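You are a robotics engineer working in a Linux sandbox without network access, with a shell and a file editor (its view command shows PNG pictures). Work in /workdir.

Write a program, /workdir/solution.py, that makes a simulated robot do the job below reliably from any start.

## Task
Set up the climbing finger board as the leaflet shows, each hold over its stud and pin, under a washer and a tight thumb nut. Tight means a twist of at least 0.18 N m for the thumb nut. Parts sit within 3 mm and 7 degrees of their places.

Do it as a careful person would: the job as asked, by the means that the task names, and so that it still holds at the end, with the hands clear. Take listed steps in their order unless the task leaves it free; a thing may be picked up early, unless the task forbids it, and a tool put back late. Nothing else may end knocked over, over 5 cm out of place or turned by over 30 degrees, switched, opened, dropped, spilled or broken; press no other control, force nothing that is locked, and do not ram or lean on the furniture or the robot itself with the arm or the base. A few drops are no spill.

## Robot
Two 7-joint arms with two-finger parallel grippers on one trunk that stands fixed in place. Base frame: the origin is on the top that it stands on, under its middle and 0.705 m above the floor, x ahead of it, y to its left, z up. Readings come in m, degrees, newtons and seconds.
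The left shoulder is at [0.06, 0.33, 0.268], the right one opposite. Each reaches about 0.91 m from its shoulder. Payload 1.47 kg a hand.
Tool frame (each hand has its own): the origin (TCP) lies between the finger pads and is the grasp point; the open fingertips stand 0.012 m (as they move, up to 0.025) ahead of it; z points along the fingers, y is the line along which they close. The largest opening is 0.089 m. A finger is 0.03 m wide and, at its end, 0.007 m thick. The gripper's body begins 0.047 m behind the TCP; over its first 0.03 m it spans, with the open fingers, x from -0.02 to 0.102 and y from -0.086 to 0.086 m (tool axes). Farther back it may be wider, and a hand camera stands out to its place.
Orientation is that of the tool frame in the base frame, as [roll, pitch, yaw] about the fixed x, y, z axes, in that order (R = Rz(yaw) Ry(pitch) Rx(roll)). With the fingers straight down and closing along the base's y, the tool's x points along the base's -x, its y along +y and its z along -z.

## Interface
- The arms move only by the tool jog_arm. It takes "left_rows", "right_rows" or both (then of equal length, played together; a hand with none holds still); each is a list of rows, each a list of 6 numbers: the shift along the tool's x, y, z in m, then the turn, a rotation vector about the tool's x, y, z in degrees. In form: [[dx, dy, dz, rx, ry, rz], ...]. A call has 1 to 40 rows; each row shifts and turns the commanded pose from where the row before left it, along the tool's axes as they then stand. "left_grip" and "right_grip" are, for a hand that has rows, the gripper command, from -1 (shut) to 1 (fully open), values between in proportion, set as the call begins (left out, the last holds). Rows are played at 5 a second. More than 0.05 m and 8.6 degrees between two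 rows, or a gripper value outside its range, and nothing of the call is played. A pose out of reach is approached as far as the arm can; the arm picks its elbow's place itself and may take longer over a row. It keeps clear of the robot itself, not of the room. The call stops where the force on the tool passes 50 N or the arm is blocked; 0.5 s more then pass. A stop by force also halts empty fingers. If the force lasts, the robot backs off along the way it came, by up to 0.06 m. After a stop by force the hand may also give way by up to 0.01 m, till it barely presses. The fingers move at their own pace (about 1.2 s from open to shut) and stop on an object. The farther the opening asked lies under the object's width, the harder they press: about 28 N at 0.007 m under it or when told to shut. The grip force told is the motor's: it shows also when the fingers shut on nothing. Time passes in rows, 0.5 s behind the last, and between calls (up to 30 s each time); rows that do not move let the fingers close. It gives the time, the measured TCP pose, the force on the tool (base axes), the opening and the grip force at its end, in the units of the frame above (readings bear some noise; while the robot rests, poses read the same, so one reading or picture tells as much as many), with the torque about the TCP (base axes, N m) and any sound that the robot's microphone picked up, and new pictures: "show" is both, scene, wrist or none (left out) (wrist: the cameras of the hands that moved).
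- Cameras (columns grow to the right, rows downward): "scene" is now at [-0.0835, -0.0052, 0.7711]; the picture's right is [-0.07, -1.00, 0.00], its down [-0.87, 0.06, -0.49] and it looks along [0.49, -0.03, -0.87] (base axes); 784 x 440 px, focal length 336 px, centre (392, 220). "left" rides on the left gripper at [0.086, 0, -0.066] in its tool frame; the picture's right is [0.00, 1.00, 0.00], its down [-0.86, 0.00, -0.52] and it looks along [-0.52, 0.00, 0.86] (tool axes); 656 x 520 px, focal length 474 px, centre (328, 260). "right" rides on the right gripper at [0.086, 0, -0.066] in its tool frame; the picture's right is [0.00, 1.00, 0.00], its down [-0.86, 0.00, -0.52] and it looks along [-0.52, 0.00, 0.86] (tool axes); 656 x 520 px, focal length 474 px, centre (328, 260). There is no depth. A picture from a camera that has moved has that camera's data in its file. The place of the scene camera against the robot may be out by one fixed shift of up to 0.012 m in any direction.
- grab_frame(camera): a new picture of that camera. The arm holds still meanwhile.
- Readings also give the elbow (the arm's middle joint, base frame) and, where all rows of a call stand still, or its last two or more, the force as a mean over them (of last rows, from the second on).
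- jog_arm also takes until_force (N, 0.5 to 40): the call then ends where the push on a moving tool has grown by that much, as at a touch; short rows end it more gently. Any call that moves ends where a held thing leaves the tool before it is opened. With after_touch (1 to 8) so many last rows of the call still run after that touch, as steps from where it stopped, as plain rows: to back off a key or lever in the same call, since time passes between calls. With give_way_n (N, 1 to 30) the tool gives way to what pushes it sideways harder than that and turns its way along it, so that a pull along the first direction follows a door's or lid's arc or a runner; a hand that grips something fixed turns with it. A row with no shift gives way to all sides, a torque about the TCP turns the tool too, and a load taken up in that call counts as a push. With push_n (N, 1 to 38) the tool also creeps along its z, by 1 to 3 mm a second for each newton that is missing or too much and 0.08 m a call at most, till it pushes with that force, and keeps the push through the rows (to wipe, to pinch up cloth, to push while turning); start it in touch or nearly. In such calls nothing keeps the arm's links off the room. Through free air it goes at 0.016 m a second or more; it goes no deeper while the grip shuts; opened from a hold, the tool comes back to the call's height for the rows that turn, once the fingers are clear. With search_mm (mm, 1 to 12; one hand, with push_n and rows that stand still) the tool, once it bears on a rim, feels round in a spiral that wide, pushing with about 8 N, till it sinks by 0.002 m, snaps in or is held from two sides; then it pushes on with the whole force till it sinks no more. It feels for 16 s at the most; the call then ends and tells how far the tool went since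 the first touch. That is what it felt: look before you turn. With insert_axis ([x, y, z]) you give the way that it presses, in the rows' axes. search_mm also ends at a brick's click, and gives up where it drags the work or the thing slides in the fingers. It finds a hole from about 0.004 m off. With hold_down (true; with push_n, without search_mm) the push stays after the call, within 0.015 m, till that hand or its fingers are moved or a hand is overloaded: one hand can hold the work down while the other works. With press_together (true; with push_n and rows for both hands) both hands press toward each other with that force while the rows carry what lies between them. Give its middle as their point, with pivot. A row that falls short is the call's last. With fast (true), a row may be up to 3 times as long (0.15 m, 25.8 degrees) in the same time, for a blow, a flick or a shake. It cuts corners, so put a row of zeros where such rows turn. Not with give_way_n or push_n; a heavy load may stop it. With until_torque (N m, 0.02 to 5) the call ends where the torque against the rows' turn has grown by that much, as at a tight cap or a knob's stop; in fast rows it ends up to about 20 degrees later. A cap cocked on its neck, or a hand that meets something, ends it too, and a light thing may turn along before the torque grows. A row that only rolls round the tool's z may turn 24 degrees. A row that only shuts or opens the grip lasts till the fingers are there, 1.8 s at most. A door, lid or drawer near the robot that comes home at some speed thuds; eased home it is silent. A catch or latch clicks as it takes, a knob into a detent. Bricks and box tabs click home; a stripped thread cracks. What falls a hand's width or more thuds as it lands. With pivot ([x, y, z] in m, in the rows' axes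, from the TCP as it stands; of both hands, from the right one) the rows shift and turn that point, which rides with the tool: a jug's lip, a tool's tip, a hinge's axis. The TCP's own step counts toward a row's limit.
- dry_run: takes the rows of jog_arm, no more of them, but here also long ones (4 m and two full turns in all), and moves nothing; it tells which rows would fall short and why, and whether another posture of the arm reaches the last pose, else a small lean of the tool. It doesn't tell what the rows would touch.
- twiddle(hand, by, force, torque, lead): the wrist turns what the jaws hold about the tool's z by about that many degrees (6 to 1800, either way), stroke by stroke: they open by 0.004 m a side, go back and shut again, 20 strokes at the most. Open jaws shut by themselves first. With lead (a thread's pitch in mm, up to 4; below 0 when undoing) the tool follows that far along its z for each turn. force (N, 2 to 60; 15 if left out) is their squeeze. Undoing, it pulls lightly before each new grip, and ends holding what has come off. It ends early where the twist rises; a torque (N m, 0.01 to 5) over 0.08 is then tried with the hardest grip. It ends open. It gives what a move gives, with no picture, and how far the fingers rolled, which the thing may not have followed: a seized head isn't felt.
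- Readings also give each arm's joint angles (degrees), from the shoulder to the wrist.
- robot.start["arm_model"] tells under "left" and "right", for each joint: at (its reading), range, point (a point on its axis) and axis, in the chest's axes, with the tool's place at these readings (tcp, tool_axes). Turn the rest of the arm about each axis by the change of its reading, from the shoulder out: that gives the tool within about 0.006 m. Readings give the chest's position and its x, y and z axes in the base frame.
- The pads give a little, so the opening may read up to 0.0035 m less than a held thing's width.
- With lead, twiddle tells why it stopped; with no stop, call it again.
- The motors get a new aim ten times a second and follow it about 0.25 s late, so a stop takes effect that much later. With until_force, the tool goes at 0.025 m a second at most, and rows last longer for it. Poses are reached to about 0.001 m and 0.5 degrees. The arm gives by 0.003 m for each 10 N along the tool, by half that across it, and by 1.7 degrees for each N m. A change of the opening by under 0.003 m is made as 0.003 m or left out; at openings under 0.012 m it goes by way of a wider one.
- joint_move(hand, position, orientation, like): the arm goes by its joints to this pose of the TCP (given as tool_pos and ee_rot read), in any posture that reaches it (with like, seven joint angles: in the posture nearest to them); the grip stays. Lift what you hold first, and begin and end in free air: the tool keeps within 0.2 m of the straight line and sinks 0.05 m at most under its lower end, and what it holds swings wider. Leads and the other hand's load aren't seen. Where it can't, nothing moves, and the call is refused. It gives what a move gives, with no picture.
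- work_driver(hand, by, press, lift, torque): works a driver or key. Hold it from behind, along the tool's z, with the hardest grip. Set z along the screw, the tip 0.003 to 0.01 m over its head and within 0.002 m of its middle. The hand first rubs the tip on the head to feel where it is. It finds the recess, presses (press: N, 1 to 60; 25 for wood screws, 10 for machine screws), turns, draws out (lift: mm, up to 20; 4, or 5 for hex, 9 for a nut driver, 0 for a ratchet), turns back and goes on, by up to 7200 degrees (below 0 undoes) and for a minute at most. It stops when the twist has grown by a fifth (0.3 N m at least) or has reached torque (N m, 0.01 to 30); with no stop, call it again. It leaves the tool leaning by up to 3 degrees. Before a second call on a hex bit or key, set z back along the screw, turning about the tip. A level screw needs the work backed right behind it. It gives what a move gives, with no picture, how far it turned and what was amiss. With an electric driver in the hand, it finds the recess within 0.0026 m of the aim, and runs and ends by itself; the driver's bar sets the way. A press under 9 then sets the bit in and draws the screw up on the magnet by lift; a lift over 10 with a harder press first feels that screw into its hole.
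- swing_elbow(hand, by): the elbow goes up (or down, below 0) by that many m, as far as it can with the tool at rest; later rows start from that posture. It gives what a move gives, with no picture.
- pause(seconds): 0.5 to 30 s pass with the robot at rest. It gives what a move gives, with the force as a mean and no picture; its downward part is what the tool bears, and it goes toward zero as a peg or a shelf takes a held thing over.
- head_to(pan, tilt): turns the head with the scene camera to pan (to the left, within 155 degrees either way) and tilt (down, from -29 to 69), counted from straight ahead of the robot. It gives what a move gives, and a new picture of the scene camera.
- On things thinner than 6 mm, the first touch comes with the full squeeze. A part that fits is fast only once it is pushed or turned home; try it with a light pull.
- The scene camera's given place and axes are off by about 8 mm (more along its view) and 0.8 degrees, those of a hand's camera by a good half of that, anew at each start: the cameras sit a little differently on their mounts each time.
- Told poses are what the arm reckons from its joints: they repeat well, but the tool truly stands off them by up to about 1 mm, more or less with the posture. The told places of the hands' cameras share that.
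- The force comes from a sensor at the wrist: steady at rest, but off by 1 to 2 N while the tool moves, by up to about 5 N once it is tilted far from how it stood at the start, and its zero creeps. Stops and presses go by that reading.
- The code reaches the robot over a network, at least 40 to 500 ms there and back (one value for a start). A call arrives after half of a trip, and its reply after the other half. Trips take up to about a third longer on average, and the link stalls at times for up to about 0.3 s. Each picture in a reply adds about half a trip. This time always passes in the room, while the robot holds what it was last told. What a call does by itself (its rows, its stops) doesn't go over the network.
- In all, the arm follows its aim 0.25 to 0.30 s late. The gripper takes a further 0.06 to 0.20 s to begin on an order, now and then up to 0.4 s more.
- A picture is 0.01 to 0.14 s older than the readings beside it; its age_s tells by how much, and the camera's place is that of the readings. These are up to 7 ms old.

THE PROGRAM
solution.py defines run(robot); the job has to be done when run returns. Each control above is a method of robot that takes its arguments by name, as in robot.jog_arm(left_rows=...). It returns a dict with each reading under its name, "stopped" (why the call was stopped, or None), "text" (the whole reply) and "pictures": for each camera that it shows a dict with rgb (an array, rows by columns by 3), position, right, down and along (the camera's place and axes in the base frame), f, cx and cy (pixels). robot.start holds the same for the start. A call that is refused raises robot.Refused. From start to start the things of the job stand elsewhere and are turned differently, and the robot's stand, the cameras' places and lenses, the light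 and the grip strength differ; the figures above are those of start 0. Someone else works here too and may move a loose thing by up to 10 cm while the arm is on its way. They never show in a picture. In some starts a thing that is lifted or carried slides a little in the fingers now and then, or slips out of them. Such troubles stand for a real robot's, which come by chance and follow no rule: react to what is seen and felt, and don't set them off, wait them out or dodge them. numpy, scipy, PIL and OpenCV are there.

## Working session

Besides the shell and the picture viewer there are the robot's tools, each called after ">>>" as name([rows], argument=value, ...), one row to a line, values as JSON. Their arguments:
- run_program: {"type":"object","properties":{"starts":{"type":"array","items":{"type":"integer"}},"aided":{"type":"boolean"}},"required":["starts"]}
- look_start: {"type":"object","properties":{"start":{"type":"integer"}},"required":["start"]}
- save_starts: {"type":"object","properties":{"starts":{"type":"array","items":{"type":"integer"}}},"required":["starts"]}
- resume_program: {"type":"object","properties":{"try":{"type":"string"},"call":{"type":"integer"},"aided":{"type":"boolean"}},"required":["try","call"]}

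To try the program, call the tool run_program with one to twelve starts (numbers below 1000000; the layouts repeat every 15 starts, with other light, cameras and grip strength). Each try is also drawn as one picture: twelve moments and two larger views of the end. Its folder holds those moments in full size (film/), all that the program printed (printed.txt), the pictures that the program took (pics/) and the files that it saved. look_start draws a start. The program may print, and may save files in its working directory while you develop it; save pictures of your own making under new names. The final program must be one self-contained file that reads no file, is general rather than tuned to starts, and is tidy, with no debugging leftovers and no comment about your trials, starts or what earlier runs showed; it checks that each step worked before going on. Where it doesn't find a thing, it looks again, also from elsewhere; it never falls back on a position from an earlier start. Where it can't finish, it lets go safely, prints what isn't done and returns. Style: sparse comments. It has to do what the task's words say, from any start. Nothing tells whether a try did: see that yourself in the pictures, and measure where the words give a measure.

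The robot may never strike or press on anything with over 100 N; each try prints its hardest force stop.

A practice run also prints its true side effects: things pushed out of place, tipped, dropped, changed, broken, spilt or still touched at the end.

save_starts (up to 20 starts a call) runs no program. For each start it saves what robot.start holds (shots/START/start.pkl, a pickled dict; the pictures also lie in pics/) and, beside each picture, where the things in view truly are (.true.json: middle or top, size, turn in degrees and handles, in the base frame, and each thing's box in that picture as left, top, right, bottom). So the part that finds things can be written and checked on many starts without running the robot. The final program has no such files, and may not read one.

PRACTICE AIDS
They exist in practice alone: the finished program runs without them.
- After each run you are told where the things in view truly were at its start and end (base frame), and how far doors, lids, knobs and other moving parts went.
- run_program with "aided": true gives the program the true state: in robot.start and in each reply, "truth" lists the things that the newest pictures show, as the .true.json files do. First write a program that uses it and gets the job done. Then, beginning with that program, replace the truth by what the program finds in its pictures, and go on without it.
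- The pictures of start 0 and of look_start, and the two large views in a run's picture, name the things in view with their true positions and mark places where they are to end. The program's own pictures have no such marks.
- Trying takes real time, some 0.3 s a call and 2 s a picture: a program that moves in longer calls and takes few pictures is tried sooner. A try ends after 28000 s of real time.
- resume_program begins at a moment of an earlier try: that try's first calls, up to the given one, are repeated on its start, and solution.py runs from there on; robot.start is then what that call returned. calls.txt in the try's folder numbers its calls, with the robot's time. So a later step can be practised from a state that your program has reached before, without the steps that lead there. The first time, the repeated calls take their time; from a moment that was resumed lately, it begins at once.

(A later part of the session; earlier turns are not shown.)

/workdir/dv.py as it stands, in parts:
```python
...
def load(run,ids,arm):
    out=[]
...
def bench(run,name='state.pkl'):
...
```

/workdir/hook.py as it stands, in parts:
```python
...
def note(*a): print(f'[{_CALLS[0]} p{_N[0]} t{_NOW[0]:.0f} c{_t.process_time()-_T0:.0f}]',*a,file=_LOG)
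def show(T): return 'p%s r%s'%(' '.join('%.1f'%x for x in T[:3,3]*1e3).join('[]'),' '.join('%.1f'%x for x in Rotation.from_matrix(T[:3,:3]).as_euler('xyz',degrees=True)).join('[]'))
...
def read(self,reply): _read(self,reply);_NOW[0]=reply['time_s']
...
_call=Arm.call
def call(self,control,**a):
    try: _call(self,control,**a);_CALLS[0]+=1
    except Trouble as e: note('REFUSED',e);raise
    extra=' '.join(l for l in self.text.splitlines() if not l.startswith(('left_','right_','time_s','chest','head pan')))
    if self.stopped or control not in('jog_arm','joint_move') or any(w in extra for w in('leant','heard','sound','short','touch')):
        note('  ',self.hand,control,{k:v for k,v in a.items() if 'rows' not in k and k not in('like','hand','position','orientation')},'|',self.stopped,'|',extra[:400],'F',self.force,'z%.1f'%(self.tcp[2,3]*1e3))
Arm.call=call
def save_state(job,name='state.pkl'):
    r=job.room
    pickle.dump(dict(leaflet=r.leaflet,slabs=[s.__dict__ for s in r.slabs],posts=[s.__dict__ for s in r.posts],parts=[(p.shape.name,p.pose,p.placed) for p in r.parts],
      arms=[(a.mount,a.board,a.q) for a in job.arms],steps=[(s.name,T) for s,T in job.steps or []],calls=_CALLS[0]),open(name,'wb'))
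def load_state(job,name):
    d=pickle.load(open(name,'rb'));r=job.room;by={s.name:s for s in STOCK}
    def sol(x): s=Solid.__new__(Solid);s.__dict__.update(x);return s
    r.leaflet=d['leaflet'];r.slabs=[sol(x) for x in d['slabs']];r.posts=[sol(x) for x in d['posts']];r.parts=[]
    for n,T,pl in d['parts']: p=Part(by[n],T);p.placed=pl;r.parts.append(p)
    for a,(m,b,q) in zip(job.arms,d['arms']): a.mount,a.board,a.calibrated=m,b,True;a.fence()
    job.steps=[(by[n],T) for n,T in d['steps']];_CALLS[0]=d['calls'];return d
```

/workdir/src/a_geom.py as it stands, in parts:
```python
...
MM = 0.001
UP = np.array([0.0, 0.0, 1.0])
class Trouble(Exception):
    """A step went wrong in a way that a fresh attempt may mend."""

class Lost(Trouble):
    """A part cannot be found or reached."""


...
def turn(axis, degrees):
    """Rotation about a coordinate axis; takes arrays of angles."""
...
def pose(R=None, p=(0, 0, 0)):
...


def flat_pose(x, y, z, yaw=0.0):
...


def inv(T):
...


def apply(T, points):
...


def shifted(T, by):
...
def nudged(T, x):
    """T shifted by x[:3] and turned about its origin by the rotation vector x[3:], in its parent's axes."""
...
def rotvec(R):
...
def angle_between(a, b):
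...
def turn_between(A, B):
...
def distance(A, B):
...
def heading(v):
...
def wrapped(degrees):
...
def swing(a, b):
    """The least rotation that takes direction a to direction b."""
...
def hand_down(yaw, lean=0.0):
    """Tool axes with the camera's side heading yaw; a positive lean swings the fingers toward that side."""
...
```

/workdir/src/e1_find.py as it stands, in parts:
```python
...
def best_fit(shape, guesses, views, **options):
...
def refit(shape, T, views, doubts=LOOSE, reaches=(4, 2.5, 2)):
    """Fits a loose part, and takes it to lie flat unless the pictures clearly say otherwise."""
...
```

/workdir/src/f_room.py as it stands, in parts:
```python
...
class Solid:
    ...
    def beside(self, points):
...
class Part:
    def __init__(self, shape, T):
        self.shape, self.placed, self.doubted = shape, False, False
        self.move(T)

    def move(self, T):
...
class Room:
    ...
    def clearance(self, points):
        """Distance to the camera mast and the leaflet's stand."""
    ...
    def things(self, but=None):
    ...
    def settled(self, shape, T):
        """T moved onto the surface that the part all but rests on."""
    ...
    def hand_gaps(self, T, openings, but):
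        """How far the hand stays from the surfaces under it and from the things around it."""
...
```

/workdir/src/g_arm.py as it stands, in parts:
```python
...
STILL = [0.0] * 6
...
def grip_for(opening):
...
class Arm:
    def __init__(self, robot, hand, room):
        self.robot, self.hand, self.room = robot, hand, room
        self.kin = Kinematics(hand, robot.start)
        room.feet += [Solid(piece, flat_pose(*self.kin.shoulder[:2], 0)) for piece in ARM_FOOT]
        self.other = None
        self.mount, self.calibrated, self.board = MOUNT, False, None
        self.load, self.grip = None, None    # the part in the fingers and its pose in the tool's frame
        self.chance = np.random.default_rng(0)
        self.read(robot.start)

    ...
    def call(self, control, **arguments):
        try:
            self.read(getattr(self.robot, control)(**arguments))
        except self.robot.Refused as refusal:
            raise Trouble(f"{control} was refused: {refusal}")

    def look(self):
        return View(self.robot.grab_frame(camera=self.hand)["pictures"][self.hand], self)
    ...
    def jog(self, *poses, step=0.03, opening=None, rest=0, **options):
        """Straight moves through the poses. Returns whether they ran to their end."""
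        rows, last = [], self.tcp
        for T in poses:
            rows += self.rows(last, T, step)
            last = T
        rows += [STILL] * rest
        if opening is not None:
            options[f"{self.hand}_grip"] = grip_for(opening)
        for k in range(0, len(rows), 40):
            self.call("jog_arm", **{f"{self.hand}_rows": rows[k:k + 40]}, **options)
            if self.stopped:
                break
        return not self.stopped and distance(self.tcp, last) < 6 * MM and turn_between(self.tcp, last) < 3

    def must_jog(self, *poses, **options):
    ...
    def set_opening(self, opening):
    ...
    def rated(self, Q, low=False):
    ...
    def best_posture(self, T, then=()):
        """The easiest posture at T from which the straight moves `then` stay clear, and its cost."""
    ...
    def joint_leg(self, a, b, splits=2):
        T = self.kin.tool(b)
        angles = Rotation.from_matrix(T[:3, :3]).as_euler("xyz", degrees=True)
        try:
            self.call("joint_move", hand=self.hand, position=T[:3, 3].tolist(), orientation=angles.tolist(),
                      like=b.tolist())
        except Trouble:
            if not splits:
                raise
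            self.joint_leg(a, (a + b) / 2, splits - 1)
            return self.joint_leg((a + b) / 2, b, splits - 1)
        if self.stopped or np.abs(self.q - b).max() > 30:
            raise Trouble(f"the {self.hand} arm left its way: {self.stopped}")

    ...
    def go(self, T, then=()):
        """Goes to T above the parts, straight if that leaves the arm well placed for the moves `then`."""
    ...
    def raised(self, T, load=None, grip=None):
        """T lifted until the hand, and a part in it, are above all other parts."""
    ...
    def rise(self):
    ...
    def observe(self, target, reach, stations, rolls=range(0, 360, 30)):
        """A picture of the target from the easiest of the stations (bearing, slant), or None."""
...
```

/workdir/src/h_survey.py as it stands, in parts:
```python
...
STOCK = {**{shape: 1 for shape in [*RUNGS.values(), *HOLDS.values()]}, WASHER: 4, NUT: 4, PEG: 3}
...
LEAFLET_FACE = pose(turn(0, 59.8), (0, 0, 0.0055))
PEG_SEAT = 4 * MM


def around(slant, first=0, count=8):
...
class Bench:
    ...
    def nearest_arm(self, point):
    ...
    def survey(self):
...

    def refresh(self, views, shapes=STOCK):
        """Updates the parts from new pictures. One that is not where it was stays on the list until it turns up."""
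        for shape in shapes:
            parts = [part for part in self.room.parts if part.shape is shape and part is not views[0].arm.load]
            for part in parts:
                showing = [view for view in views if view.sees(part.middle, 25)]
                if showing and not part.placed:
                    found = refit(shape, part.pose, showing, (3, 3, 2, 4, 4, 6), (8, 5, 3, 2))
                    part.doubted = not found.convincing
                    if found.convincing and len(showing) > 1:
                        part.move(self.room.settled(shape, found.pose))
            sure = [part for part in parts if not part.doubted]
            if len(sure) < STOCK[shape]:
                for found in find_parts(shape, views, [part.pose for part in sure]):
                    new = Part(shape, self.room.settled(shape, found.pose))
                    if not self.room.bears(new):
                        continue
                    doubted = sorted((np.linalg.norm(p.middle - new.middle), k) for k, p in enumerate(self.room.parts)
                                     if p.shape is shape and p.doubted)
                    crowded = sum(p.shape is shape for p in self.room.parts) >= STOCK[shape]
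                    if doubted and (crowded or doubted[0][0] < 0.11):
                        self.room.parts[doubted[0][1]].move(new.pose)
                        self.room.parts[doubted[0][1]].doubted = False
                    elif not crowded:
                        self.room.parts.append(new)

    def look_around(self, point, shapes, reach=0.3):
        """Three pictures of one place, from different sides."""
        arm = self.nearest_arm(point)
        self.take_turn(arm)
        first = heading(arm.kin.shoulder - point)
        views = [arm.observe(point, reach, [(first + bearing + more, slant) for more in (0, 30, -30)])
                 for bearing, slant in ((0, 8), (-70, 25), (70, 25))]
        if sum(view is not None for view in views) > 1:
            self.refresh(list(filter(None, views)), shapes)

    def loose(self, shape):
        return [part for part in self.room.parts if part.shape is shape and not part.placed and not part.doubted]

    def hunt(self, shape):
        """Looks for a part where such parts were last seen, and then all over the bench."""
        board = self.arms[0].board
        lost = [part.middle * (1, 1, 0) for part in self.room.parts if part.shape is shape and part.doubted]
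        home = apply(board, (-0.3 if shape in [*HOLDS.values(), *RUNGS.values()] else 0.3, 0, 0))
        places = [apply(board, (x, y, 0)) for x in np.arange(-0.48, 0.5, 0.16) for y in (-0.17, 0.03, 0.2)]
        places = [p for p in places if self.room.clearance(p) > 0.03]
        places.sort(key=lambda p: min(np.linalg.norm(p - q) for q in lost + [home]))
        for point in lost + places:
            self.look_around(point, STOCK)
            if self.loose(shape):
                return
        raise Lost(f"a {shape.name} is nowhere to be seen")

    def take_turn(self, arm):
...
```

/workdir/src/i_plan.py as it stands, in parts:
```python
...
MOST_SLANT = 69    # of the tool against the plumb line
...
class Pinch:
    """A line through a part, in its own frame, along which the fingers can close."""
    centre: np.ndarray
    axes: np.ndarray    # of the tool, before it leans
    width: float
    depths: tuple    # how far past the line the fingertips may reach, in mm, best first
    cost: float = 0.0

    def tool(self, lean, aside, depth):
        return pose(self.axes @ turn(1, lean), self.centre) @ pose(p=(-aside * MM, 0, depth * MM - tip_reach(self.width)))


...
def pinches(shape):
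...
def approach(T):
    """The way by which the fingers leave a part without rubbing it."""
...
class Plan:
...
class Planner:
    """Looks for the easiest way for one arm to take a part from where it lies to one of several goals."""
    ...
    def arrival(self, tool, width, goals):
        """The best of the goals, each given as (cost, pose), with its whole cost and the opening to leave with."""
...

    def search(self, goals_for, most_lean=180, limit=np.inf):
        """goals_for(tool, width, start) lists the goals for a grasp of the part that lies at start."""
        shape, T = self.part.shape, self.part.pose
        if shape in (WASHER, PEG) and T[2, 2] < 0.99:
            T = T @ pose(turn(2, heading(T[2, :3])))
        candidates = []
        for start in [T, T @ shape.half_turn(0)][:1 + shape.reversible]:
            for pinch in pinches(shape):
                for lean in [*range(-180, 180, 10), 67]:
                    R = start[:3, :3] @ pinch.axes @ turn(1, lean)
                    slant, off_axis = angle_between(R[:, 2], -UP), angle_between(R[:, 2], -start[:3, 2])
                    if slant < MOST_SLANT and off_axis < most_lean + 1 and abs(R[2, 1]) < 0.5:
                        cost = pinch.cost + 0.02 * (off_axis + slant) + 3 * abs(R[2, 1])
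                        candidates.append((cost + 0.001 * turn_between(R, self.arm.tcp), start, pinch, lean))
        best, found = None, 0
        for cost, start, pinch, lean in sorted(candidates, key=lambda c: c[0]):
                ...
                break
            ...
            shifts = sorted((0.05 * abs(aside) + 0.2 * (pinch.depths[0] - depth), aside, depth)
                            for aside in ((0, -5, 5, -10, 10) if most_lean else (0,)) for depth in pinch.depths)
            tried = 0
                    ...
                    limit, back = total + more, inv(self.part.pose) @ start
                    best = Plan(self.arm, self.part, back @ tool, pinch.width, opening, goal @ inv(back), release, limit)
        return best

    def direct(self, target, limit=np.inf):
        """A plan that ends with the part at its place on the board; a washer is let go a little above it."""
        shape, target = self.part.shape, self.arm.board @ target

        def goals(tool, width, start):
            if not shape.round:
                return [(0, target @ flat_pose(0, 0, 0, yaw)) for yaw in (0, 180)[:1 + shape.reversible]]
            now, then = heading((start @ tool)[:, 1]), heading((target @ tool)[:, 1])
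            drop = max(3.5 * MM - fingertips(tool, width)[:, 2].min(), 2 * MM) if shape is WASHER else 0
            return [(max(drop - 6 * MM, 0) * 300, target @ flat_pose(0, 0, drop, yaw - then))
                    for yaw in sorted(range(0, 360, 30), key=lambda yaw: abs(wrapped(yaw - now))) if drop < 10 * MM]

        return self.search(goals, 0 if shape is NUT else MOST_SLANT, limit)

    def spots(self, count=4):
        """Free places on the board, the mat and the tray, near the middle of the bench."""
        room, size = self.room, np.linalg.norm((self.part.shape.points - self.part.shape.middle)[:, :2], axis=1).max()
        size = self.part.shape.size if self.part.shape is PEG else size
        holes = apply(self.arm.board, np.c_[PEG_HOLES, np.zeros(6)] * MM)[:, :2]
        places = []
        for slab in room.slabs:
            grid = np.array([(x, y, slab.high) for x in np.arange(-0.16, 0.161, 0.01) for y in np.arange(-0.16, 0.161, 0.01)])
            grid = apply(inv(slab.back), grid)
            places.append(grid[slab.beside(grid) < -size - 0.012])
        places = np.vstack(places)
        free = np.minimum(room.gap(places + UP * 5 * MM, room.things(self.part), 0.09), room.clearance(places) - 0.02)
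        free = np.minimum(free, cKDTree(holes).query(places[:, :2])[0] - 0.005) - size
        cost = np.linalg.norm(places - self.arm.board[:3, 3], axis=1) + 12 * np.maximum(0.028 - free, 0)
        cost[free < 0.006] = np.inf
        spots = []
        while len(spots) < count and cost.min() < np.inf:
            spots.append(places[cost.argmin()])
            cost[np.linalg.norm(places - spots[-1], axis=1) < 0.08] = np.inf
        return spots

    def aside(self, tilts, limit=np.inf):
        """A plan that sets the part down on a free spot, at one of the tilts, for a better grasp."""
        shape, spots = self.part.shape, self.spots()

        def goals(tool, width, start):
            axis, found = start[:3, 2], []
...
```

View /workdir/v/a.png

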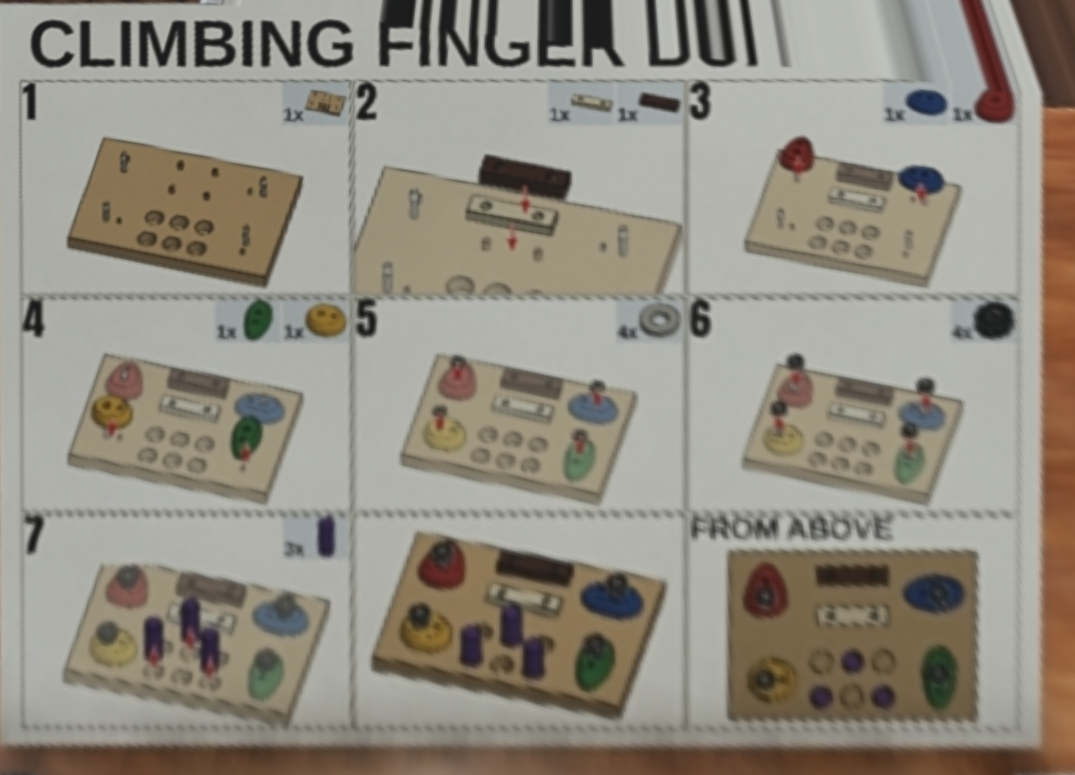

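```bash
cd /workdir && df -h . | tail -1 && cp -r src src_bak1 && python - <<'EOF'
import re
def sub(f,a,b):
    s=open(f).read();assert s.count(a)==1,(f,a,s.count(a));open(f,'w').write(s.replace(a,b))
sub('src/a_geom.py','''class Lost(Trouble):''','''class Refusal(Trouble):
    """The robot did not take a call."""


class Lost(Trouble):''')
sub('src/g_arm.py','''        self.load, self.grip = None, None    # the part in the fingers and its pose in the tool's frame
''','''        self.load, self.grip = None, None    # the part in the fingers and its pose in the tool's frame
        self.asked = FULL_OPENING
''')
sub('src/g_arm.py','''        try:
            self.read(getattr(self.robot, control)(**arguments))
        except self.robot.Refused as refusal:
            raise Trouble(f"{control} was refused: {refusal}")
''','''        try:
            reply = getattr(self.robot, control)(**arguments)
        except self.robot.Refused as refusal:
            raise Refusal(f"{control} was refused: {refusal}")
        self.read(reply)
        if self.load and self.opening < self.asked + 1.5 * MM:
            part, self.load = self.load, None
            part.move(shifted(self.tcp @ self.grip, -UP * max((self.tcp @ self.grip)[2, 3] - BOARD_TOP, 0)))
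            part.doubted = True
            raise Trouble(f"the {part.shape.name} slipped out of the fingers")
        return reply
''')
sub('src/g_arm.py','''            options[f"{self.hand}_grip"] = grip_for(opening)
''','''            self.asked, options[f"{self.hand}_grip"] = opening, grip_for(opening)
''')
sub('src/g_arm.py','''        except Trouble:
            if not splits:''','''        except Refusal:
            if not splits:''')
sub('src/h_survey.py','''PEG_SEAT = 4 * MM
''','''PEG_SEAT = 4 * MM
NUT_START = 7.5 * MM    # a nut rests this far over its seat until it is turned
''')
# planner
sub('src/i_plan.py','''    cost: float


def fingertips''','''    cost: float
    mounts: bool = False


def fingertips''')
sub('src/i_plan.py','''    def search(self, goals_for, most_lean=180, limit=np.inf):''','''    def search(self, goals_for, mounts=False, limit=np.inf):''')
sub('src/i_plan.py','''off_axis < most_lean + 1 and''','''not (mounts and off_axis > MOST_SLANT) and''')
sub('src/i_plan.py','''for aside in ((0, -5, 5, -10, 10) if most_lean else (0,)) for depth''','''for aside in (0, -5, 5, -10, 10) for depth''')
sub('src/i_plan.py','''                    best = Plan(self.arm, self.part, back @ tool, pinch.width, opening, goal @ inv(back), release, limit)
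''','''                    best = Plan(self.arm, self.part, back @ tool, pinch.width, opening, goal @ inv(back), release,
                                limit, mounts)
''')
s=open('src/i_plan.py').read()
s=s[:s.index('    def direct(self, target')]+'''    def direct(self, target, limit=np.inf):
        """A plan that ends with the part at its place on the board; a washer is let go a little above it."""
        shape = self.part.shape
        target = shifted(self.arm.board @ target, UP * NUT_START * (shape is NUT))

        def goals(tool, width, start):
            if not shape.round:
                return [(0, target @ flat_pose(0, 0, 0, yaw)) for yaw in (0, 180)[:1 + shape.reversible]]
            now, then = heading((start @ tool)[:, 1]), heading((target @ tool)[:, 1])
            drop = max(3.5 * MM - fingertips(tool, width)[:, 2].min(), 2 * MM) if shape is WASHER else 0
            return [(max(drop - 6 * MM, 0) * 300, target @ flat_pose(0, 0, drop, yaw - then))
                    for yaw in sorted(range(0, 360, 30), key=lambda yaw: abs(wrapped(yaw - now))) if drop < 10 * MM]

        return self.search(goals, True, limit)

    def spots(self, away_from, count=5):
        """Free places near the middle of the bench; on the board itself only for want of better."""
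        room, shape = self.room, self.part.shape
        size = shape.size if shape is PEG else np.linalg.norm((shape.points - shape.middle)[:, :2], axis=1).max()
        holes = apply(self.arm.board, np.c_[PEG_HOLES, np.zeros(6)] * MM)[:, :2]
        steps, places = np.arange(-0.16, 0.161, 0.01), []
        for slab in room.slabs:
            grid = apply(inv(slab.back), [(x, y, slab.high) for x in steps for y in steps])
            places.append(grid[slab.beside(grid) < -size - 0.012])
        places = np.vstack(places)
        free = np.minimum(room.gap(places + UP * 5 * MM, room.things(self.part), 0.09), room.clearance(places) - 0.04)
        free = np.minimum(free, cKDTree(holes).query(places[:, :2])[0] - 0.005) - size
        cost = np.linalg.norm(places - self.arm.board[:3, 3], axis=1) + 12 * np.maximum(0.04 - free, 0)
        cost[places[:, 2] > BOARD_TOP / 2] += np.inf if shape is PEG or away_from is not None else 0.3
        cost[free < 0.006] = np.inf
        if away_from is not None:
            cost[np.linalg.norm(places - away_from, axis=1) < 0.13] = np.inf
        spots = []
        while len(spots) < count and cost.min() < np.inf:
            spots.append(places[cost.argmin()])
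            cost[np.linalg.norm(places - spots[-1], axis=1) < 0.08] = np.inf
        return spots

    def resting_goals(self, tilts, away_from=None):
        """A lister of goals on free spots, with the part's axis at one of the tilts, given as (cost, degrees)."""
        shape, spots = self.part.shape, self.spots(away_from)

        def goals(tool, width, start):
            axis, found = start[:3, 2], []
            toward = axis if axis[2] > -0.9 else -(start @ tool)[:3, 2] + 0.05 * (start @ tool)[:3, 0]
            for cost, tilt in tilts:
                R = swing(axis, turn(2, heading(toward)) @ turn(1, tilt) @ UP) @ start[:3, :3]
                lift = 0.5 * MM - ((shape.points - shape.middle) @ R[2]).min()
                if angle_between(R @ tool[:3, 2], -UP) < MOST_SLANT:
                    found += [(cost + 0.2 * k, pose(turn(2, yaw) @ R, spot + UP * lift) @ pose(p=-shape.middle))
                              for k, spot in enumerate(spots) for yaw in (0, 45, -45, 90, -90, 135, -135, 180)]
            return found

        return goals

    def aside(self, tilts, away_from=None, limit=np.inf):
        """A plan that sets the part down on a free spot, for a better grasp or to be out of the way."""
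        return self.search(self.resting_goals(tilts, away_from), False, limit)

    def unload(self):
        """A plan that sets down the part that the arm holds."""
        arm, tool = self.arm, inv(self.arm.grip)
        for tilts in (righting_tilts(self.part.shape), [(0, 90)]):
            goals = self.resting_goals(tilts)(tool, arm.opening, arm.tcp @ arm.grip)
            cost, goal, release = self.arrival(tool, arm.opening, goals)
            if goal is not None:
                return Plan(arm, self.part, tool, arm.opening, release, goal, release, cost)
        return None


def righting_tilts(shape):
    """Tilts from which a part that is let go comes to stand upright, each with its cost."""
    return [(0, 0)] if shape is PEG else [(0, 0), (1, 15), (2, 25)] + [(3, 35), (4, 45)] * (shape is not NUT)


'''
open('src/i_plan.py','w').write(s)
EOF
cat > src/j_job.py <<'EOF'
# ---------------------------------------------------------------- doing the job

PITCH = 1.25    # mm
TIGHT = 0.27    # N m
SQUEEZE = 10 * MM
ATTEMPTS = 12


def entry_level(shape):
    """The height at which a part first meets what it goes on or into."""
    return BOARD_TOP if shape is PEG else DOWEL_TOP if shape in RUNGS.values() else STUD_TOP


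def lined_up(shape, T, goal):
    """The goal; for a round part that is at T, with the spin that it has."""
    return pose(swing(T[:3, 2], goal[:3, 2]) @ T[:3, :3], goal[:3, 3]) if shape.round else goal


def seen_at(shape, goal, views):
    """The fit, if the pictures show such a part at the goal."""
    guesses = [goal @ flat_pose(0, 0, 0, spin) for spin in ((0, 10, 20) if shape is NUT else (0,))]
    found = best_fit(shape, guesses, views, doubts=(2, 2, 2, 3, 3, 10), reaches=(8, 5, 3, 2))
    off = inv(goal) @ found.pose
    turned = angle_between(off[:3, 2], UP) if shape.round else turn_between(off, np.eye(4))
    note('seen_at', shape.name, show(off), 'sc %.2f h %.2f seen %.2f' % (found.score, found.holes, found.seen))  #D
    near = np.abs(apply(off, shape.middle) - shape.middle).max() < 2.2 * MM
    return found if found.score > 0.55 and near and turned < 5 else None


class Job(Bench):
    def __init__(self, robot):
        super().__init__(robot)
        self.done = {}    # the part of each finished step

    def on_board(self, part):
        return self.room.slabs[0].beside(part.middle) < 0

    def plan_with(self, parts, make):
        """The best plan that make(planner, limit) gives for one of the parts, with the nearer arm if it can."""
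        nearest = self.nearest_arm(parts[0].middle)
        for arm in (nearest, nearest.other):
            arm.other.park()
            best = None
            for part in parts:
                if not best or best.cost > 4:
                    best = make(Planner(self.room, arm, part), best.cost if best else np.inf) or best
            if best:
                return best
        return None

    def plan_aside(self, parts, away_from=None):
        shape = parts[0].shape
        return (self.plan_with(parts, lambda planner, limit: planner.aside(righting_tilts(shape), away_from, limit))
                or self.plan_with(parts, lambda planner, limit: planner.aside([(0, 90)], away_from, limit)))

    def choose(self, shape, target):
        """The next move toward the target: straight there, by way of a better grasp, or to clear the way."""
        if not self.loose(shape):
            self.hunt(shape)
        others = [part for kind in STOCK if kind is not shape for part in self.loose(kind)]
        for stray in filter(self.on_board, others):
            plan = self.plan_aside([stray], apply(self.arms[0].board, target[:3, 3]))
            if plan:
                return plan
        reach = lambda part: np.linalg.norm(self.nearest_arm(part.middle).kin.shoulder[:2] - part.middle[:2])
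        parts = sorted(self.loose(shape), key=lambda part: reach(part) - 0.3 * abs(part.pose[2, 2]))
        for group in filter(None, (list(filter(self.on_board, parts)), parts)):
            plan = self.plan_with(group, lambda planner, limit: planner.direct(target, limit)) or self.plan_aside(group)
            if plan:
                return plan
        crowding = [(other.solid.gap(part.middle) - 0.6 * other.middle[2], other, part)
                    for part in parts for other in others + parts if other is not part]
        for gap, other, part in sorted(crowding, key=lambda entry: entry[0]):
            plan = gap < 0.07 and self.plan_aside([other], part.middle)
            if plan:
                return plan
        raise Lost(f"no grasp reaches the {shape.name}")

    def track(self, part, views):
        """Refines the part's pose from close by."""
        found = refit(part.shape, part.pose, views, (3, 3, 1.5, 3, 3, 8), (12, 8, 5, 3, 2))
        moved = np.linalg.norm(apply(found.pose, part.shape.middle) - part.middle)
        note('track', part.shape.name, show(found.pose), 'sc %.2f h %.2f seen %.2f moved %.1f turn %.1f' % (found.score, found.holes, found.seen, moved * 1e3, turn_between(found.pose, part.pose)))  #D
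        if not found.convincing or moved > 5 * MM:
            raise Trouble(f"the {part.shape.name} is not where it was")
        part.move(found.pose)

    def pick(self, plan):
        arm, part = plan.arm, plan.part
        self.take_turn(arm)
        T = part.pose @ plan.tool
        arm.go(arm.raised(T), [T])
        views = [arm.look()]
        self.track(part, views)
        T = part.pose @ plan.tool
        top = apply(part.pose, part.shape.points)[:, 2].max()
        near = shifted(T, approach(T) * (top + 6 * MM - fingertips(T, plan.width)[:, 2].min()))
        arm.must_jog(near, step=0.005, opening=plan.opening, until_force=6)
        self.track(part, views + [arm.look()])
        T = part.pose @ plan.tool
        way = approach(T) * distance(T, near)
        arm.must_jog(shifted(T, way), T, step=0.003, until_force=6)
        arm.set_opening(plan.width - SQUEEZE)
        note('closed %.1f of %.1f' % (arm.opening * 1e3, plan.width * 1e3), 'F', arm.force, show(inv(T) @ arm.tcp))  #D
        if not -5 * MM < arm.opening - plan.width < 3 * MM:
            arm.set_opening(plan.opening)
            raise Trouble(f"the fingers missed the {part.shape.name}")
        arm.load, arm.grip = part, inv(plan.tool)
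        arm.must_jog(shifted(arm.tcp, way), step=0.005)
        arm.rise()

    def sight_load(self, arm):
        """Sees how the part sits in the fingers, where it may have slid."""
        shape, view, axes = arm.load.shape, arm.look(), arm.tcp[:3, :3]
        spin = 1 if shape.round else 4
        found = fit(shape, arm.tcp @ arm.grip, [view], (1.5, 0.3, 0.7, 1, 3, spin), axes)
        middle, back = arm.grip @ pose(p=shape.middle), pose(p=-shape.middle)
        slides = [arm.tcp @ nudged(middle, (x * MM, 0, z * MM, 0, np.radians(tilt), 0)) @ back
                  for x in (-6, 0, 6) for z in (0, 3, 7) for tilt in (-12, 0, 12)]
        slid = best_fit(shape, slides, [view], doubts=(4, 0.4, 2, 1.5, 8, spin), axes=axes)
        for f in (found, slid): g = inv(arm.tcp) @ f.pose @ inv(back); note('in hand', shape.name, (g[:3, 3] - middle[:3, 3]) * 1e3, np.degrees(rotvec(g[:3, :3] @ middle[:3, :3].T)), 'sc %.2f h %.2f seen %.2f open %.1f' % (f.score, f.holes, f.seen, arm.opening * 1e3))  #D
        if slid.merit > found.merit + 0.1:
            found = slid
        if found.convincing:
            arm.grip = inv(arm.tcp) @ found.pose

    def tool_for(self, arm, goal, above=0.0):
        return shifted(lined_up(arm.load.shape, arm.tcp @ arm.grip, goal), UP * above) @ inv(arm.grip)

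    def bring(self, plan, above):
        """Carries the part to that height over its goal."""
        arm, T = plan.arm, plan.goal @ plan.tool
        arm.go(arm.raised(T, arm.load, arm.grip), [T])
        if not arm.jog(shifted(T, UP * above), step=0.005, until_force=5):
            arm.must_jog(shifted(arm.tcp, UP * 0.01))
        self.sight_load(arm)
        if plan.mounts:
            if min(self.room.hand_gaps(self.tool_for(arm, plan.goal), (arm.opening,), arm.load)) < -MM:
                raise Trouble(f"the {arm.load.shape.name} has slid too far in the fingers")
        arm.must_jog(self.tool_for(arm, plan.goal, above))

    def let_go(self, arm, opening):
        part, arm.load = arm.load, None
        part.move(arm.tcp @ arm.grip)
        part.doubted = True
        arm.set_opening(opening)
        arm.must_jog(shifted(arm.tcp, approach(arm.tcp) * 0.03), step=0.006)

    def set_aside(self, plan):
        self.bring(plan, 0.012)
        plan.arm.jog(self.tool_for(plan.arm, plan.goal, -2 * MM), step=0.0012, until_force=3)
        self.let_go(plan.arm, plan.release)

    def mount(self, plan):
        arm, shape, goal = plan.arm, plan.part.shape, plan.goal
        entry = arm.board[2, 3] + entry_level(shape) - goal[2, 3]
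        self.bring(plan, entry + 4 * MM)
        for _ in range(3):
            arm.jog(self.tool_for(arm, goal, 0 if shape is WASHER else -2.5 * MM), step=0.002, until_force=6)
            left = (arm.tcp @ arm.grip)[2, 3] - goal[2, 3]
            note('left %.1f of %.1f' % (left * 1e3, entry * 1e3), 'F', arm.force, 'T', arm.torque, 'off', show(inv(goal) @ arm.tcp @ arm.grip))  #D
            if left < 2.5 * MM:
                return self.let_go(arm, plan.release)
            arm.jog(shifted(arm.tcp, UP * 3 * MM))
            self.sight_load(arm)
            arm.jog(self.tool_for(arm, goal, left + 3 * MM))
        raise Trouble(f"the {shape.name} does not go home")

    def confirm(self, arm, shape, goal):
        """The part's pose if it is at the goal, seen from where the hand is or else from two sides."""
        views = [arm.look()]
        arm.rise()
        found = seen_at(shape, goal, views + [arm.look()])
        if not found:
            self.take_turn(arm)
            found = seen_at(shape, goal, self.views_of(arm, apply(goal, shape.middle), 0.2))
        return found and lined_up(shape, found.pose, goal)

    def straddle(self, arm, nut):
        """Sets the open fingers beside two flats of a nut, with the arm free to turn it."""
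        def way(pinch):
            T = nut.pose @ pinch.tool(0, 0, pinch.depths[0])
            return arm.raised(T), [T @ pose(turn(2, roll)) for roll in (0, 60, 120, 180, 210)]

        arm.rise()
        above, then = min(map(way, pinches(NUT)[:12]), key=lambda option: arm.best_posture(*option)[1])
        arm.go(above, then)
        arm.must_jog(then[0], step=0.005, opening=0.044, until_force=6)
        note('straddle', arm.q, show(arm.tcp))  #D

    def screw(self, arm, nut, seat):
        """Turns a nut down until it is tight on its washer."""
        for _ in range(3):
            self.straddle(arm, nut)
            grip, turned = inv(arm.tcp) @ nut.pose, 0.0
            needed = (nut.pose[2, 3] - seat[2, 3]) / MM / PITCH * 360
            while turned < needed + 720:
                turned += arm.call("twiddle", hand=arm.hand, by=600, lead=PITCH, torque=TIGHT)["fingers rolled"] or 60
                nut.move(lined_up(NUT, arm.tcp @ grip, shifted(seat, UP * max(needed - turned, 0) / 360 * PITCH * MM)))
                note('turned %.0f of %.0f' % (turned, needed), arm.q, 'rated %.1f' % arm.rated(arm.q[None], True)[0], show(arm.tcp))  #D
                if arm.stopped:
                    break
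                if arm.rated(arm.q[None], True)[0] > 1.5:
                    self.straddle(arm, nut)
            tight = "torque asked for" in (arm.stopped or "")
            if tight: measure(self, arm)  #D
            if tight and turned < needed - 540:
                arm.call("twiddle", hand=arm.hand, by=-max(turned, 90), lead=-PITCH, force=40)
                arm.set_opening(0.044)
            arm.must_jog(shifted(arm.tcp, UP * 0.03), step=0.006)
            if tight and turned >= needed - 540 and self.confirm(arm, NUT, seat) is not None:
                return nut.move(seat)
            self.take_turn(arm)
            views = self.views_of(arm, nut.middle, 0.2)
            fits = [seen_at(NUT, shifted(seat, UP * NUT_START * share), views) for share in (0, 0.5, 1)]
            if not any(fits):
                raise Trouble("the thumb nut has come off its stud")
            found = max(filter(None, fits), key=lambda f: f.merit).pose
            nut.move(lined_up(NUT, found, shifted(seat, UP * (found[2, 3] - seat[2, 3]))))
        raise Lost("a thumb nut does not come tight")

    def recover(self):
        """Empties the hands and takes them out from among the parts."""
        for arm in self.arms:
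            for _ in range(3):
                try:
                    arm.rise()
                    plan = arm.load and Planner(self.room, arm, arm.load).unload()
                    if plan:
                        self.set_aside(plan)
                    if not arm.load:
                        break
                except Trouble as trouble:
                    note('RECOVER', trouble)  #D
                    continue
            if arm.load:
                arm.jog(shifted(arm.tcp, -UP * arm.tcp[2, 3]), step=0.004, until_force=4)
                self.let_go(arm, arm.opening + 8 * MM)

    def attempt(self, shape, target):
        """Makes one move toward the target; returns the part once it is there for good."""
        self.find_doubted()
        plan = self.choose(shape, target)
        arm, part, goal = plan.arm, plan.part, plan.arm.board @ target
        note('PLAN', part.shape.name, plan.mounts, arm.hand, 'cost %.1f' % plan.cost, show(part.pose @ plan.tool), '->', show(plan.goal @ plan.tool), 'open %.0f' % (plan.opening * 1e3))  #D
        try:
            self.pick(plan)
            self.mount(plan) if plan.mounts else self.set_aside(plan)
        except Trouble as trouble:
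            note('TROUBLE', trouble)  #D
            part.doubted = True
            self.recover()
        if not plan.mounts or np.linalg.norm(part.pose[:2, 3] - goal[:2, 3]) > 0.02:
            return None
        T = self.confirm(arm, shape, shifted(goal, UP * NUT_START * (shape is NUT)))
        if T is None:
            return None
        part.move(T)
        if shape is NUT:
            self.screw(arm, part, goal)
        part.placed, part.doubted = True, False
        return part

    def do_step(self, k):
        shape, target = self.steps[k]
        for _ in range(ATTEMPTS):
            try:
                part = self.attempt(shape, target)
            except Lost:
                raise
            except Trouble as trouble:
                note('TROUBLE', trouble)  #D
                self.recover()
                continue
            if part:
                self.done[k] = part
                return
        raise Lost(f"the {shape.name} could not be put in place")

    def inspect(self):
        """Looks the board over, and reopens each step whose part is not at its place."""
        board = self.arms[0].board
        arm = self.nearest_arm(board[:3, 3])
        self.take_turn(arm)
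        views = self.views_of(arm, apply(board, UP * BOARD_TOP), 0.34)
        for k, part in list(self.done.items()):
            goal = arm.board @ self.steps[k][1]
            if part.shape is WASHER or seen_at(part.shape, goal, views):
                continue
            if not seen_at(part.shape, goal, self.views_of(arm, part.middle, 0.2)):
                part.placed, part.doubted = False, True
                del self.done[k]

    def work(self):
        self.survey()
        self.build()

    def build(self):
        for _ in range(3):
            for k in range(len(self.steps)):
                if k not in self.done:
                    save_state(self, f'state{k}.pkl'); note('STEP', k)  #D
                    self.do_step(k)
            self.inspect()
            if len(self.done) == len(self.steps):
                return
        raise Lost("the board is not as the leaflet shows")

    def withdraw(self):
        self.recover()
        for arm in self.arms:
            arm.park()

    def undone(self):
        if not self.steps:
            return "the whole set-up"
        return ", ".join(shape.name for k, (shape, _) in enumerate(self.steps) if k not in self.done)


def run(robot):
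    job = Job(robot)
    try:
        job.work()
    except Trouble as trouble:
        print(f"Stopped: {trouble}. Not done: {job.undone()}.")
    try:
        job.withdraw()
    except Trouble as trouble:
        print(f"The arms are not parked: {trouble}.")
    save_state(job)  #D
EOF
python - <<'EOF'
def sub(f,a,b):
    s=open(f).read();assert s.count(a)==1,(f,a,s.count(a));open(f,'w').write(s.replace(a,b))
f='/workdir/src/h_survey.py'
s=open(f).read()
a=s.index('    def look_around(self');b=s.index('    def loose(self')
s=s[:a]+'''    def views_of(self, arm, point, reach):
        """Pictures of one place from three sides."""
        first = heading(arm.kin.shoulder - point)
        views = [arm.observe(point, reach, [(first + bearing + more, slant) for more in (0, 30, -30)])
                 for bearing, slant in ((0, 8), (-70, 25), (70, 25))]
        return list(filter(None, views))

    def look_around(self, point, reach=0.3):
        arm = self.nearest_arm(point)
        self.take_turn(arm)
        views = self.views_of(arm, point, reach)
        if len(views) > 1:
            self.refresh(views)
        note('look_around', point, len(views), [(p.shape.name, p.middle * 1e3) for p in self.room.parts if p.doubted], len(self.room.parts))  #D

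    def find_doubted(self):
        """Looks again for each part that was moved, let go or missed since the last time."""
        for part in self.room.parts:
            for reach in (0.27, 0.42):
                if part.doubted and part.sought is not part.pose:
                    self.look_around(part.middle, reach)
            part.sought = part.pose if part.doubted else None

'''+s[b:]
s=s.replace('self.look_around(point, STOCK)','self.look_around(point)').replace('def refresh(self, views, shapes=STOCK):','def refresh(self, views):').replace('        for shape in shapes:\n            parts = [part for','        for shape in STOCK:\n            parts = [part for')
open(f,'w').write(s)
sub('/workdir/src/f_room.py','''        self.shape, self.placed, self.doubted = shape, False, False
''','''        self.shape, self.placed, self.doubted = shape, False, False
        self.sought = None    # the pose around which it was last looked for in vain
''')
s=open('/workdir/hook.py').read()
s=s.replace('''    try: _call(self,control,**a);_CALLS[0]+=1
    except Trouble as e: note('REFUSED',e);raise
''','''    try: reply=_call(self,control,**a);_CALLS[0]+=1
    except Refusal as e: note('REFUSED',e);raise
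    except Trouble as e: _CALLS[0]+=1;note('SLIP',control,self.stopped,self.opening,show(self.tcp));raise
    if control=='twiddle':
        if 'fingers rolled' not in reply:
            import re;note('KEYS',list(reply));reply['fingers rolled']=float(re.search(r'fingers rolled: (\\S+)',reply['text']).group(1))
''').replace('''extra[:400],'F',self.force,'z%.1f'%(self.tcp[2,3]*1e3))
''','''extra[:200].replace(str(self.stopped),'~'),'F',self.force,'z%.1f'%(self.tcp[2,3]*1e3))
    return reply
''').replace("'|',self.stopped,'|'","'|',str(self.stopped)[:100],'|'").replace("extra[:200].replace(str(self.stopped),'~')","extra.replace(str(self.stopped),'~')[:200]")
s=s.replace("calls=_CALLS[0]),open","calls=_CALLS[0],done={k:r.parts.index(p) for k,p in getattr(job,'done',{}).items()},doubted=[p.doubted for p in r.parts]),open")
s=s.replace("_CALLS[0]=d['calls'];return d","_CALLS[0]=d['calls']\n    job.done={k:r.parts[i] for k,i in d.get('done',{}).items()}\n    for p,x in zip(r.parts,d.get('doubted',[])): p.doubted=x\n    return d")
s+='''MEASURE=[0]
def measure(job,arm):
    if not MEASURE[0]: return
    MEASURE[0]+=1;sign=1 if MEASURE[0]%2 else -1
    if MEASURE[0]>3: return
    T0=arm.tcp;t0=arm.torque[2];arm.set_opening(0.0);out=[('closed',round(arm.torque[2]-t0,2))]
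    for k in range(14):
        arm.call('jog_arm',**{arm.hand+'_rows':[[0,0,0,0,0,sign*(1. if k<6 else 2.)],STILL,STILL]})
        out.append((round(float(np.degrees(rotvec(T0[:3,:3].T@arm.tcp[:3,:3])[2])),1),round(float(arm.torque[2]-t0),2)))
        if abs(out[-1][1])>.42: break
    note('MEASURE',sign,out)
    arm.set_opening(0.044)
    if sign<0: arm.call('twiddle',hand=arm.hand,by=120,lead=PITCH,torque=TIGHT)
'''
open('/workdir/hook.py','w').write(s)
EOF
cat > solution.py <<'EOF'
exec(open('/workdir/dev.py').read());exec(open('/workdir/hook.py').read())
MEASURE[0]=1
EOF
grep -n "def run" solution.py; cat >> solution.py <<'EOF'
_run=run
def run(robot): _run(robot)
EOF
cat > t.py <<'EOF'
from dv import *
import time,sys
import dv
dv.note=lambda *a:None
RUNS={i:'013_start%d'%i for i in (0,5,8,9,10,11,12,13,14)};RUNS.update({i:'012_start%d'%i for i in (1,2,3,4,6,7)})
def park(a):
    q=a.best_posture(pose(hand_down(0),a.kin.shoulder+(0.36,0.18*np.sign(a.kin.shoulder[1]),0.1)))[0]
    if q is not None: a.q=q;a.tcp=a.kin.tool(q)
Arm.park=park
def flatten(job,p,T):
    if p.shape.reversible and T[2,2]<0: T=T@p.shape.half_turn(0)
    if angle_between(T[:3,2],UP)<(20 if p.shape is WASHER else 9 if p.shape.reversible else 4):
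        T=pose(swing(T[:3,2],UP)@T[:3,:3],apply(T,p.shape.middle))@pose(p=-p.shape.middle)
    p.move(job.room.settled(p.shape,T))
def play(job,steps):
    out=[]
    for shape,target in steps:
        if not job.loose(shape): continue
        for n in range(5):
            t=time.time()
            try: plan=job.choose(shape,target)
            except Lost as e: out.append(f'!!NONE {shape.name} {[p.middle.round(3) for p in job.loose(shape)]}');job.room.parts.remove(job.loose(shape)[0]);break
            part,arm=plan.part,plan.arm;T=part.pose@plan.tool;G=plan.goal@plan.tool;sh=part.shape
            out.append(('' if plan.mounts else 'ASIDE%s '%(plan.goal[:3,3]*100).round())+f'{sh.name.split()[-1][0] if sh.round else sh.name[:3]}{arm.hand[0].upper()} {plan.cost:.1f}'+(f' s{angle_between(T[:3,2],-UP):.0f}/{angle_between(G[:3,2],-UP):.0f}' if min(-T[2,2],-G[2,2])<.99 else '')+(f' {time.time()-t:.0f}s' if time.time()-t>2 else ''))
            arm.q=arm.best_posture(arm.raised(G))[0];arm.tcp=arm.kin.tool(arm.q)
            if plan.mounts: part.move(arm.board@target);part.placed=True;break
            T=plan.goal
            if angle_between(T[:3,2],UP)<50: T=pose(swing(T[:3,2],UP)@T[:3,:3],apply(T,sh.middle))@pose(p=-sh.middle);T[2,3]=apply(plan.goal,sh.points)[:,2].min()-.0005
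            part.move(T)
    return out
if __name__=='__main__':
  for s in map(int,sys.argv[1:]):
    job=bench(RUNS[s]);t0=time.time()
    for p in job.room.parts: flatten(job,p,p.pose)
    print(s,' | '.join(play(job,job.steps)),round(time.time()-t0),flush=True)
EOF
(OMP_NUM_THREADS=1 timeout 560 python t.py 0 1 2 3 4 5 6 7 > o1.txt 2>&1 & OMP_NUM_THREADS=1 timeout 560 python t.py 8 9 10 11 12 13 14 > o2.txt 2>&1; wait); cat o1.txt o2.txt
```

```text
/dev/vda        252G  2.5G   79G   4% /
0 darR 2.6 | palR 4.0 5s | redR 1.5 | bluL 4.1 | yelR 3.8 13s | greR 1.5 | wL 2.1 | wL 2.4 | wL 3.4 s10/10 | wL 3.9 s20/20 | nL 2.0 s5/10 | nL 0.7 | nL 0.8 | nL 8.5 s36/67 | pL 0.8 | pL 0.4 | pL 6.1 s41/50 33
1 darR 1.4 | palR 4.6 6s | redR 1.5 | bluR 2.6 | yelR 3.1 6s | greR 1.2 | wL 1.9 | wL 2.3 | wL 3.1 s10/10 3s | wL 4.1 s20/20 4s | nL 0.5 | nL 0.8 | nL 0.9 | nL 0.9 | pL 0.3 | pL 1.5 s10/10 2s | pL 4.0 s50/40 28
2 darR 1.5 | palR 2.5 2s | redR 1.4 | bluR 2.6 | yelR 3.0 9s | greR 0.7 | wL 1.9 | wL 2.3 | wL 3.1 s10/10 2s | wL 3.9 s30/30 | nL 0.7 | nL 1.2 | nL 4.0 s19/30 | nL 10.1 s26/67 | pL 0.8 | pL 0.6 | pL 0.7 22
3 darR 1.4 | palR 5.0 6s | redR 1.4 | bluR 2.0 | yelR 3.2 8s | greR 1.5 s13/0 | wL 2.0 | wL 2.4 | wL 3.3 s10/10 3s | wL 4.3 s20/20 5s | nL 1.3 | nL 0.7 | nL 0.9 | nL 2.6 s14/0 2s | pL 0.3 | pL 0.7 | pL 1.8 s20/20 32
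4 darR 1.4 | palR 2.2 | redR 1.4 | bluR 2.6 | yelR 3.1 8s | greR 1.0 | wL 1.9 | wL 2.3 | wL 3.2 s10/10 2s | wL 4.0 s20/20 2s | nL 0.9 | nL 1.4 | nL 4.6 s17/30 3s | ASIDE[25. -7.  2.] nL 5.7 s27/20 7s | nR 3.5 s23/67 | pL 0.7 | pL 0.5 | pL 0.7 34
5 darR 1.4 | palR 2.5 | redR 1.2 | bluR 4.4 s30/30 | yelR 2.6 5s | greR 1.2 | wL 1.9 | wL 2.2 | wL 3.1 s10/10 | wL 3.8 s20/20 | nL 1.7 | nL 0.8 | nL 3.3 s16/30 | nL 9.4 s50/50 | pL 0.9 | pL 0.5 | pL 0.4 20
6 darR 2.7 s10/10 | palR 5.4 6s | redR 1.0 | bluR 1.3 | yelR 3.2 6s | greR 0.8 s12/0 | wL 2.1 | wL 2.4 2s | wL 3.3 s10/10 2s | wL 5.1 s20/20 4s | nL 0.6 | nL 1.0 | nL 0.9 | nL 6.3 s17/67 | pL 0.8 | pL 0.6 | pL 1.8 s20/20 27
7 darR 3.4 2s | palR 2.0 | redR 1.0 | bluR 2.1 | yelR 3.1 5s | greR 0.4 | wL 1.9 | wL 2.3 | wL 3.1 s10/10 | wL 3.9 s20/20 | nL 0.5 | nL 2.2 s15/0 | nL 2.9 s2/50 | nL 8.4 s26/67 | pL 1.0 | pL 0.5 | pL 3.8 s39/50 3s 17
8 darR 1.4 | palR 2.0 | redR 1.4 | bluR 2.8 | yelR 3.0 8s | greR 0.8 | wL 2.0 | wL 2.3 | wL 3.1 s10/10 2s | wL 3.8 s20/20 | nL 0.8 | nL 0.8 | nL 0.7 | nL 3.7 s15/30 | pL 1.0 | pL 2.2 s15/50 | pL 4.1 s39/50 22
9 darR 3.1 | palR 5.3 6s | redR 1.6 | bluR 2.3 | yelR 3.1 5s | greR 1.4 | wL 2.0 | wL 2.3 | wL 3.1 s10/10 | wL 3.9 s20/20 | nL 0.6 | nL 0.8 | nL 0.9 | nL 4.1 s17/67 | pL 0.9 | pL 2.1 s12/40 | pL 0.4 19
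10 darR 2.0 | palR 4.0 s30/30 | redR 1.6 | bluR 3.3 s9/0 | yelR 3.3 6s | greR 0.4 | wL 2.1 | wL 2.9 s10/10 | wL 3.4 s10/10 | wL 4.1 s20/20 | nL 0.5 | nL 0.8 | nL 0.7 | nL 0.9 | pL 0.5 | pL 0.6 | pL 1.2 s10/10 18
11 darR 2.4 2s | palR 2.7 3s | redR 1.3 | bluR 2.3 | yelR 3.0 9s | greR 1.4 | wL 2.2 | wL 2.2 | wL 3.3 s10/10 | wL 3.9 s20/20 | nL 1.0 | nL 0.9 | nL 0.8 | nL 4.3 s30/30 2s | pL 0.5 | pL 0.6 | pL 0.6 26
12 darR 2.7 | palR 2.2 | redR 1.4 | bluR 2.3 s15/0 | yelR 2.7 4s | greR 1.0 | wL 1.9 | wL 2.2 | wL 2.9 s10/10 | wL 4.0 s20/20 | nL 0.8 | nL 0.9 | nL 0.8 | nL 3.6 s16/30 | pL 1.0 | pL 0.7 | pL 1.2 s10/10 15
13 darR 1.4 | palR 5.4 8s | redR 1.4 | bluR 1.6 | greR 1.4 | wL 1.9 | wL 2.3 | wL 3.3 s10/10 | wL 4.0 s20/20 3s | nL 1.7 s5/10 | nL 0.6 | nL 0.9 | nL 1.2 | pL 0.4 | pL 5.2 s39/50 2s 21
14 darR 3.0 | palR 5.4 5s | redR 1.2 | bluR 2.2 | yelR 3.0 8s | greR 0.8 | wL 1.9 | wL 2.2 | wL 3.1 s10/10 | wL 4.6 s20/20 5s | nL 0.5 | nL 0.7 | nL 2.1 s7/20 | nL 1.0 | pL 0.3 | pL 1.7 s20/20 | pL 2.7 s20/20 29
```

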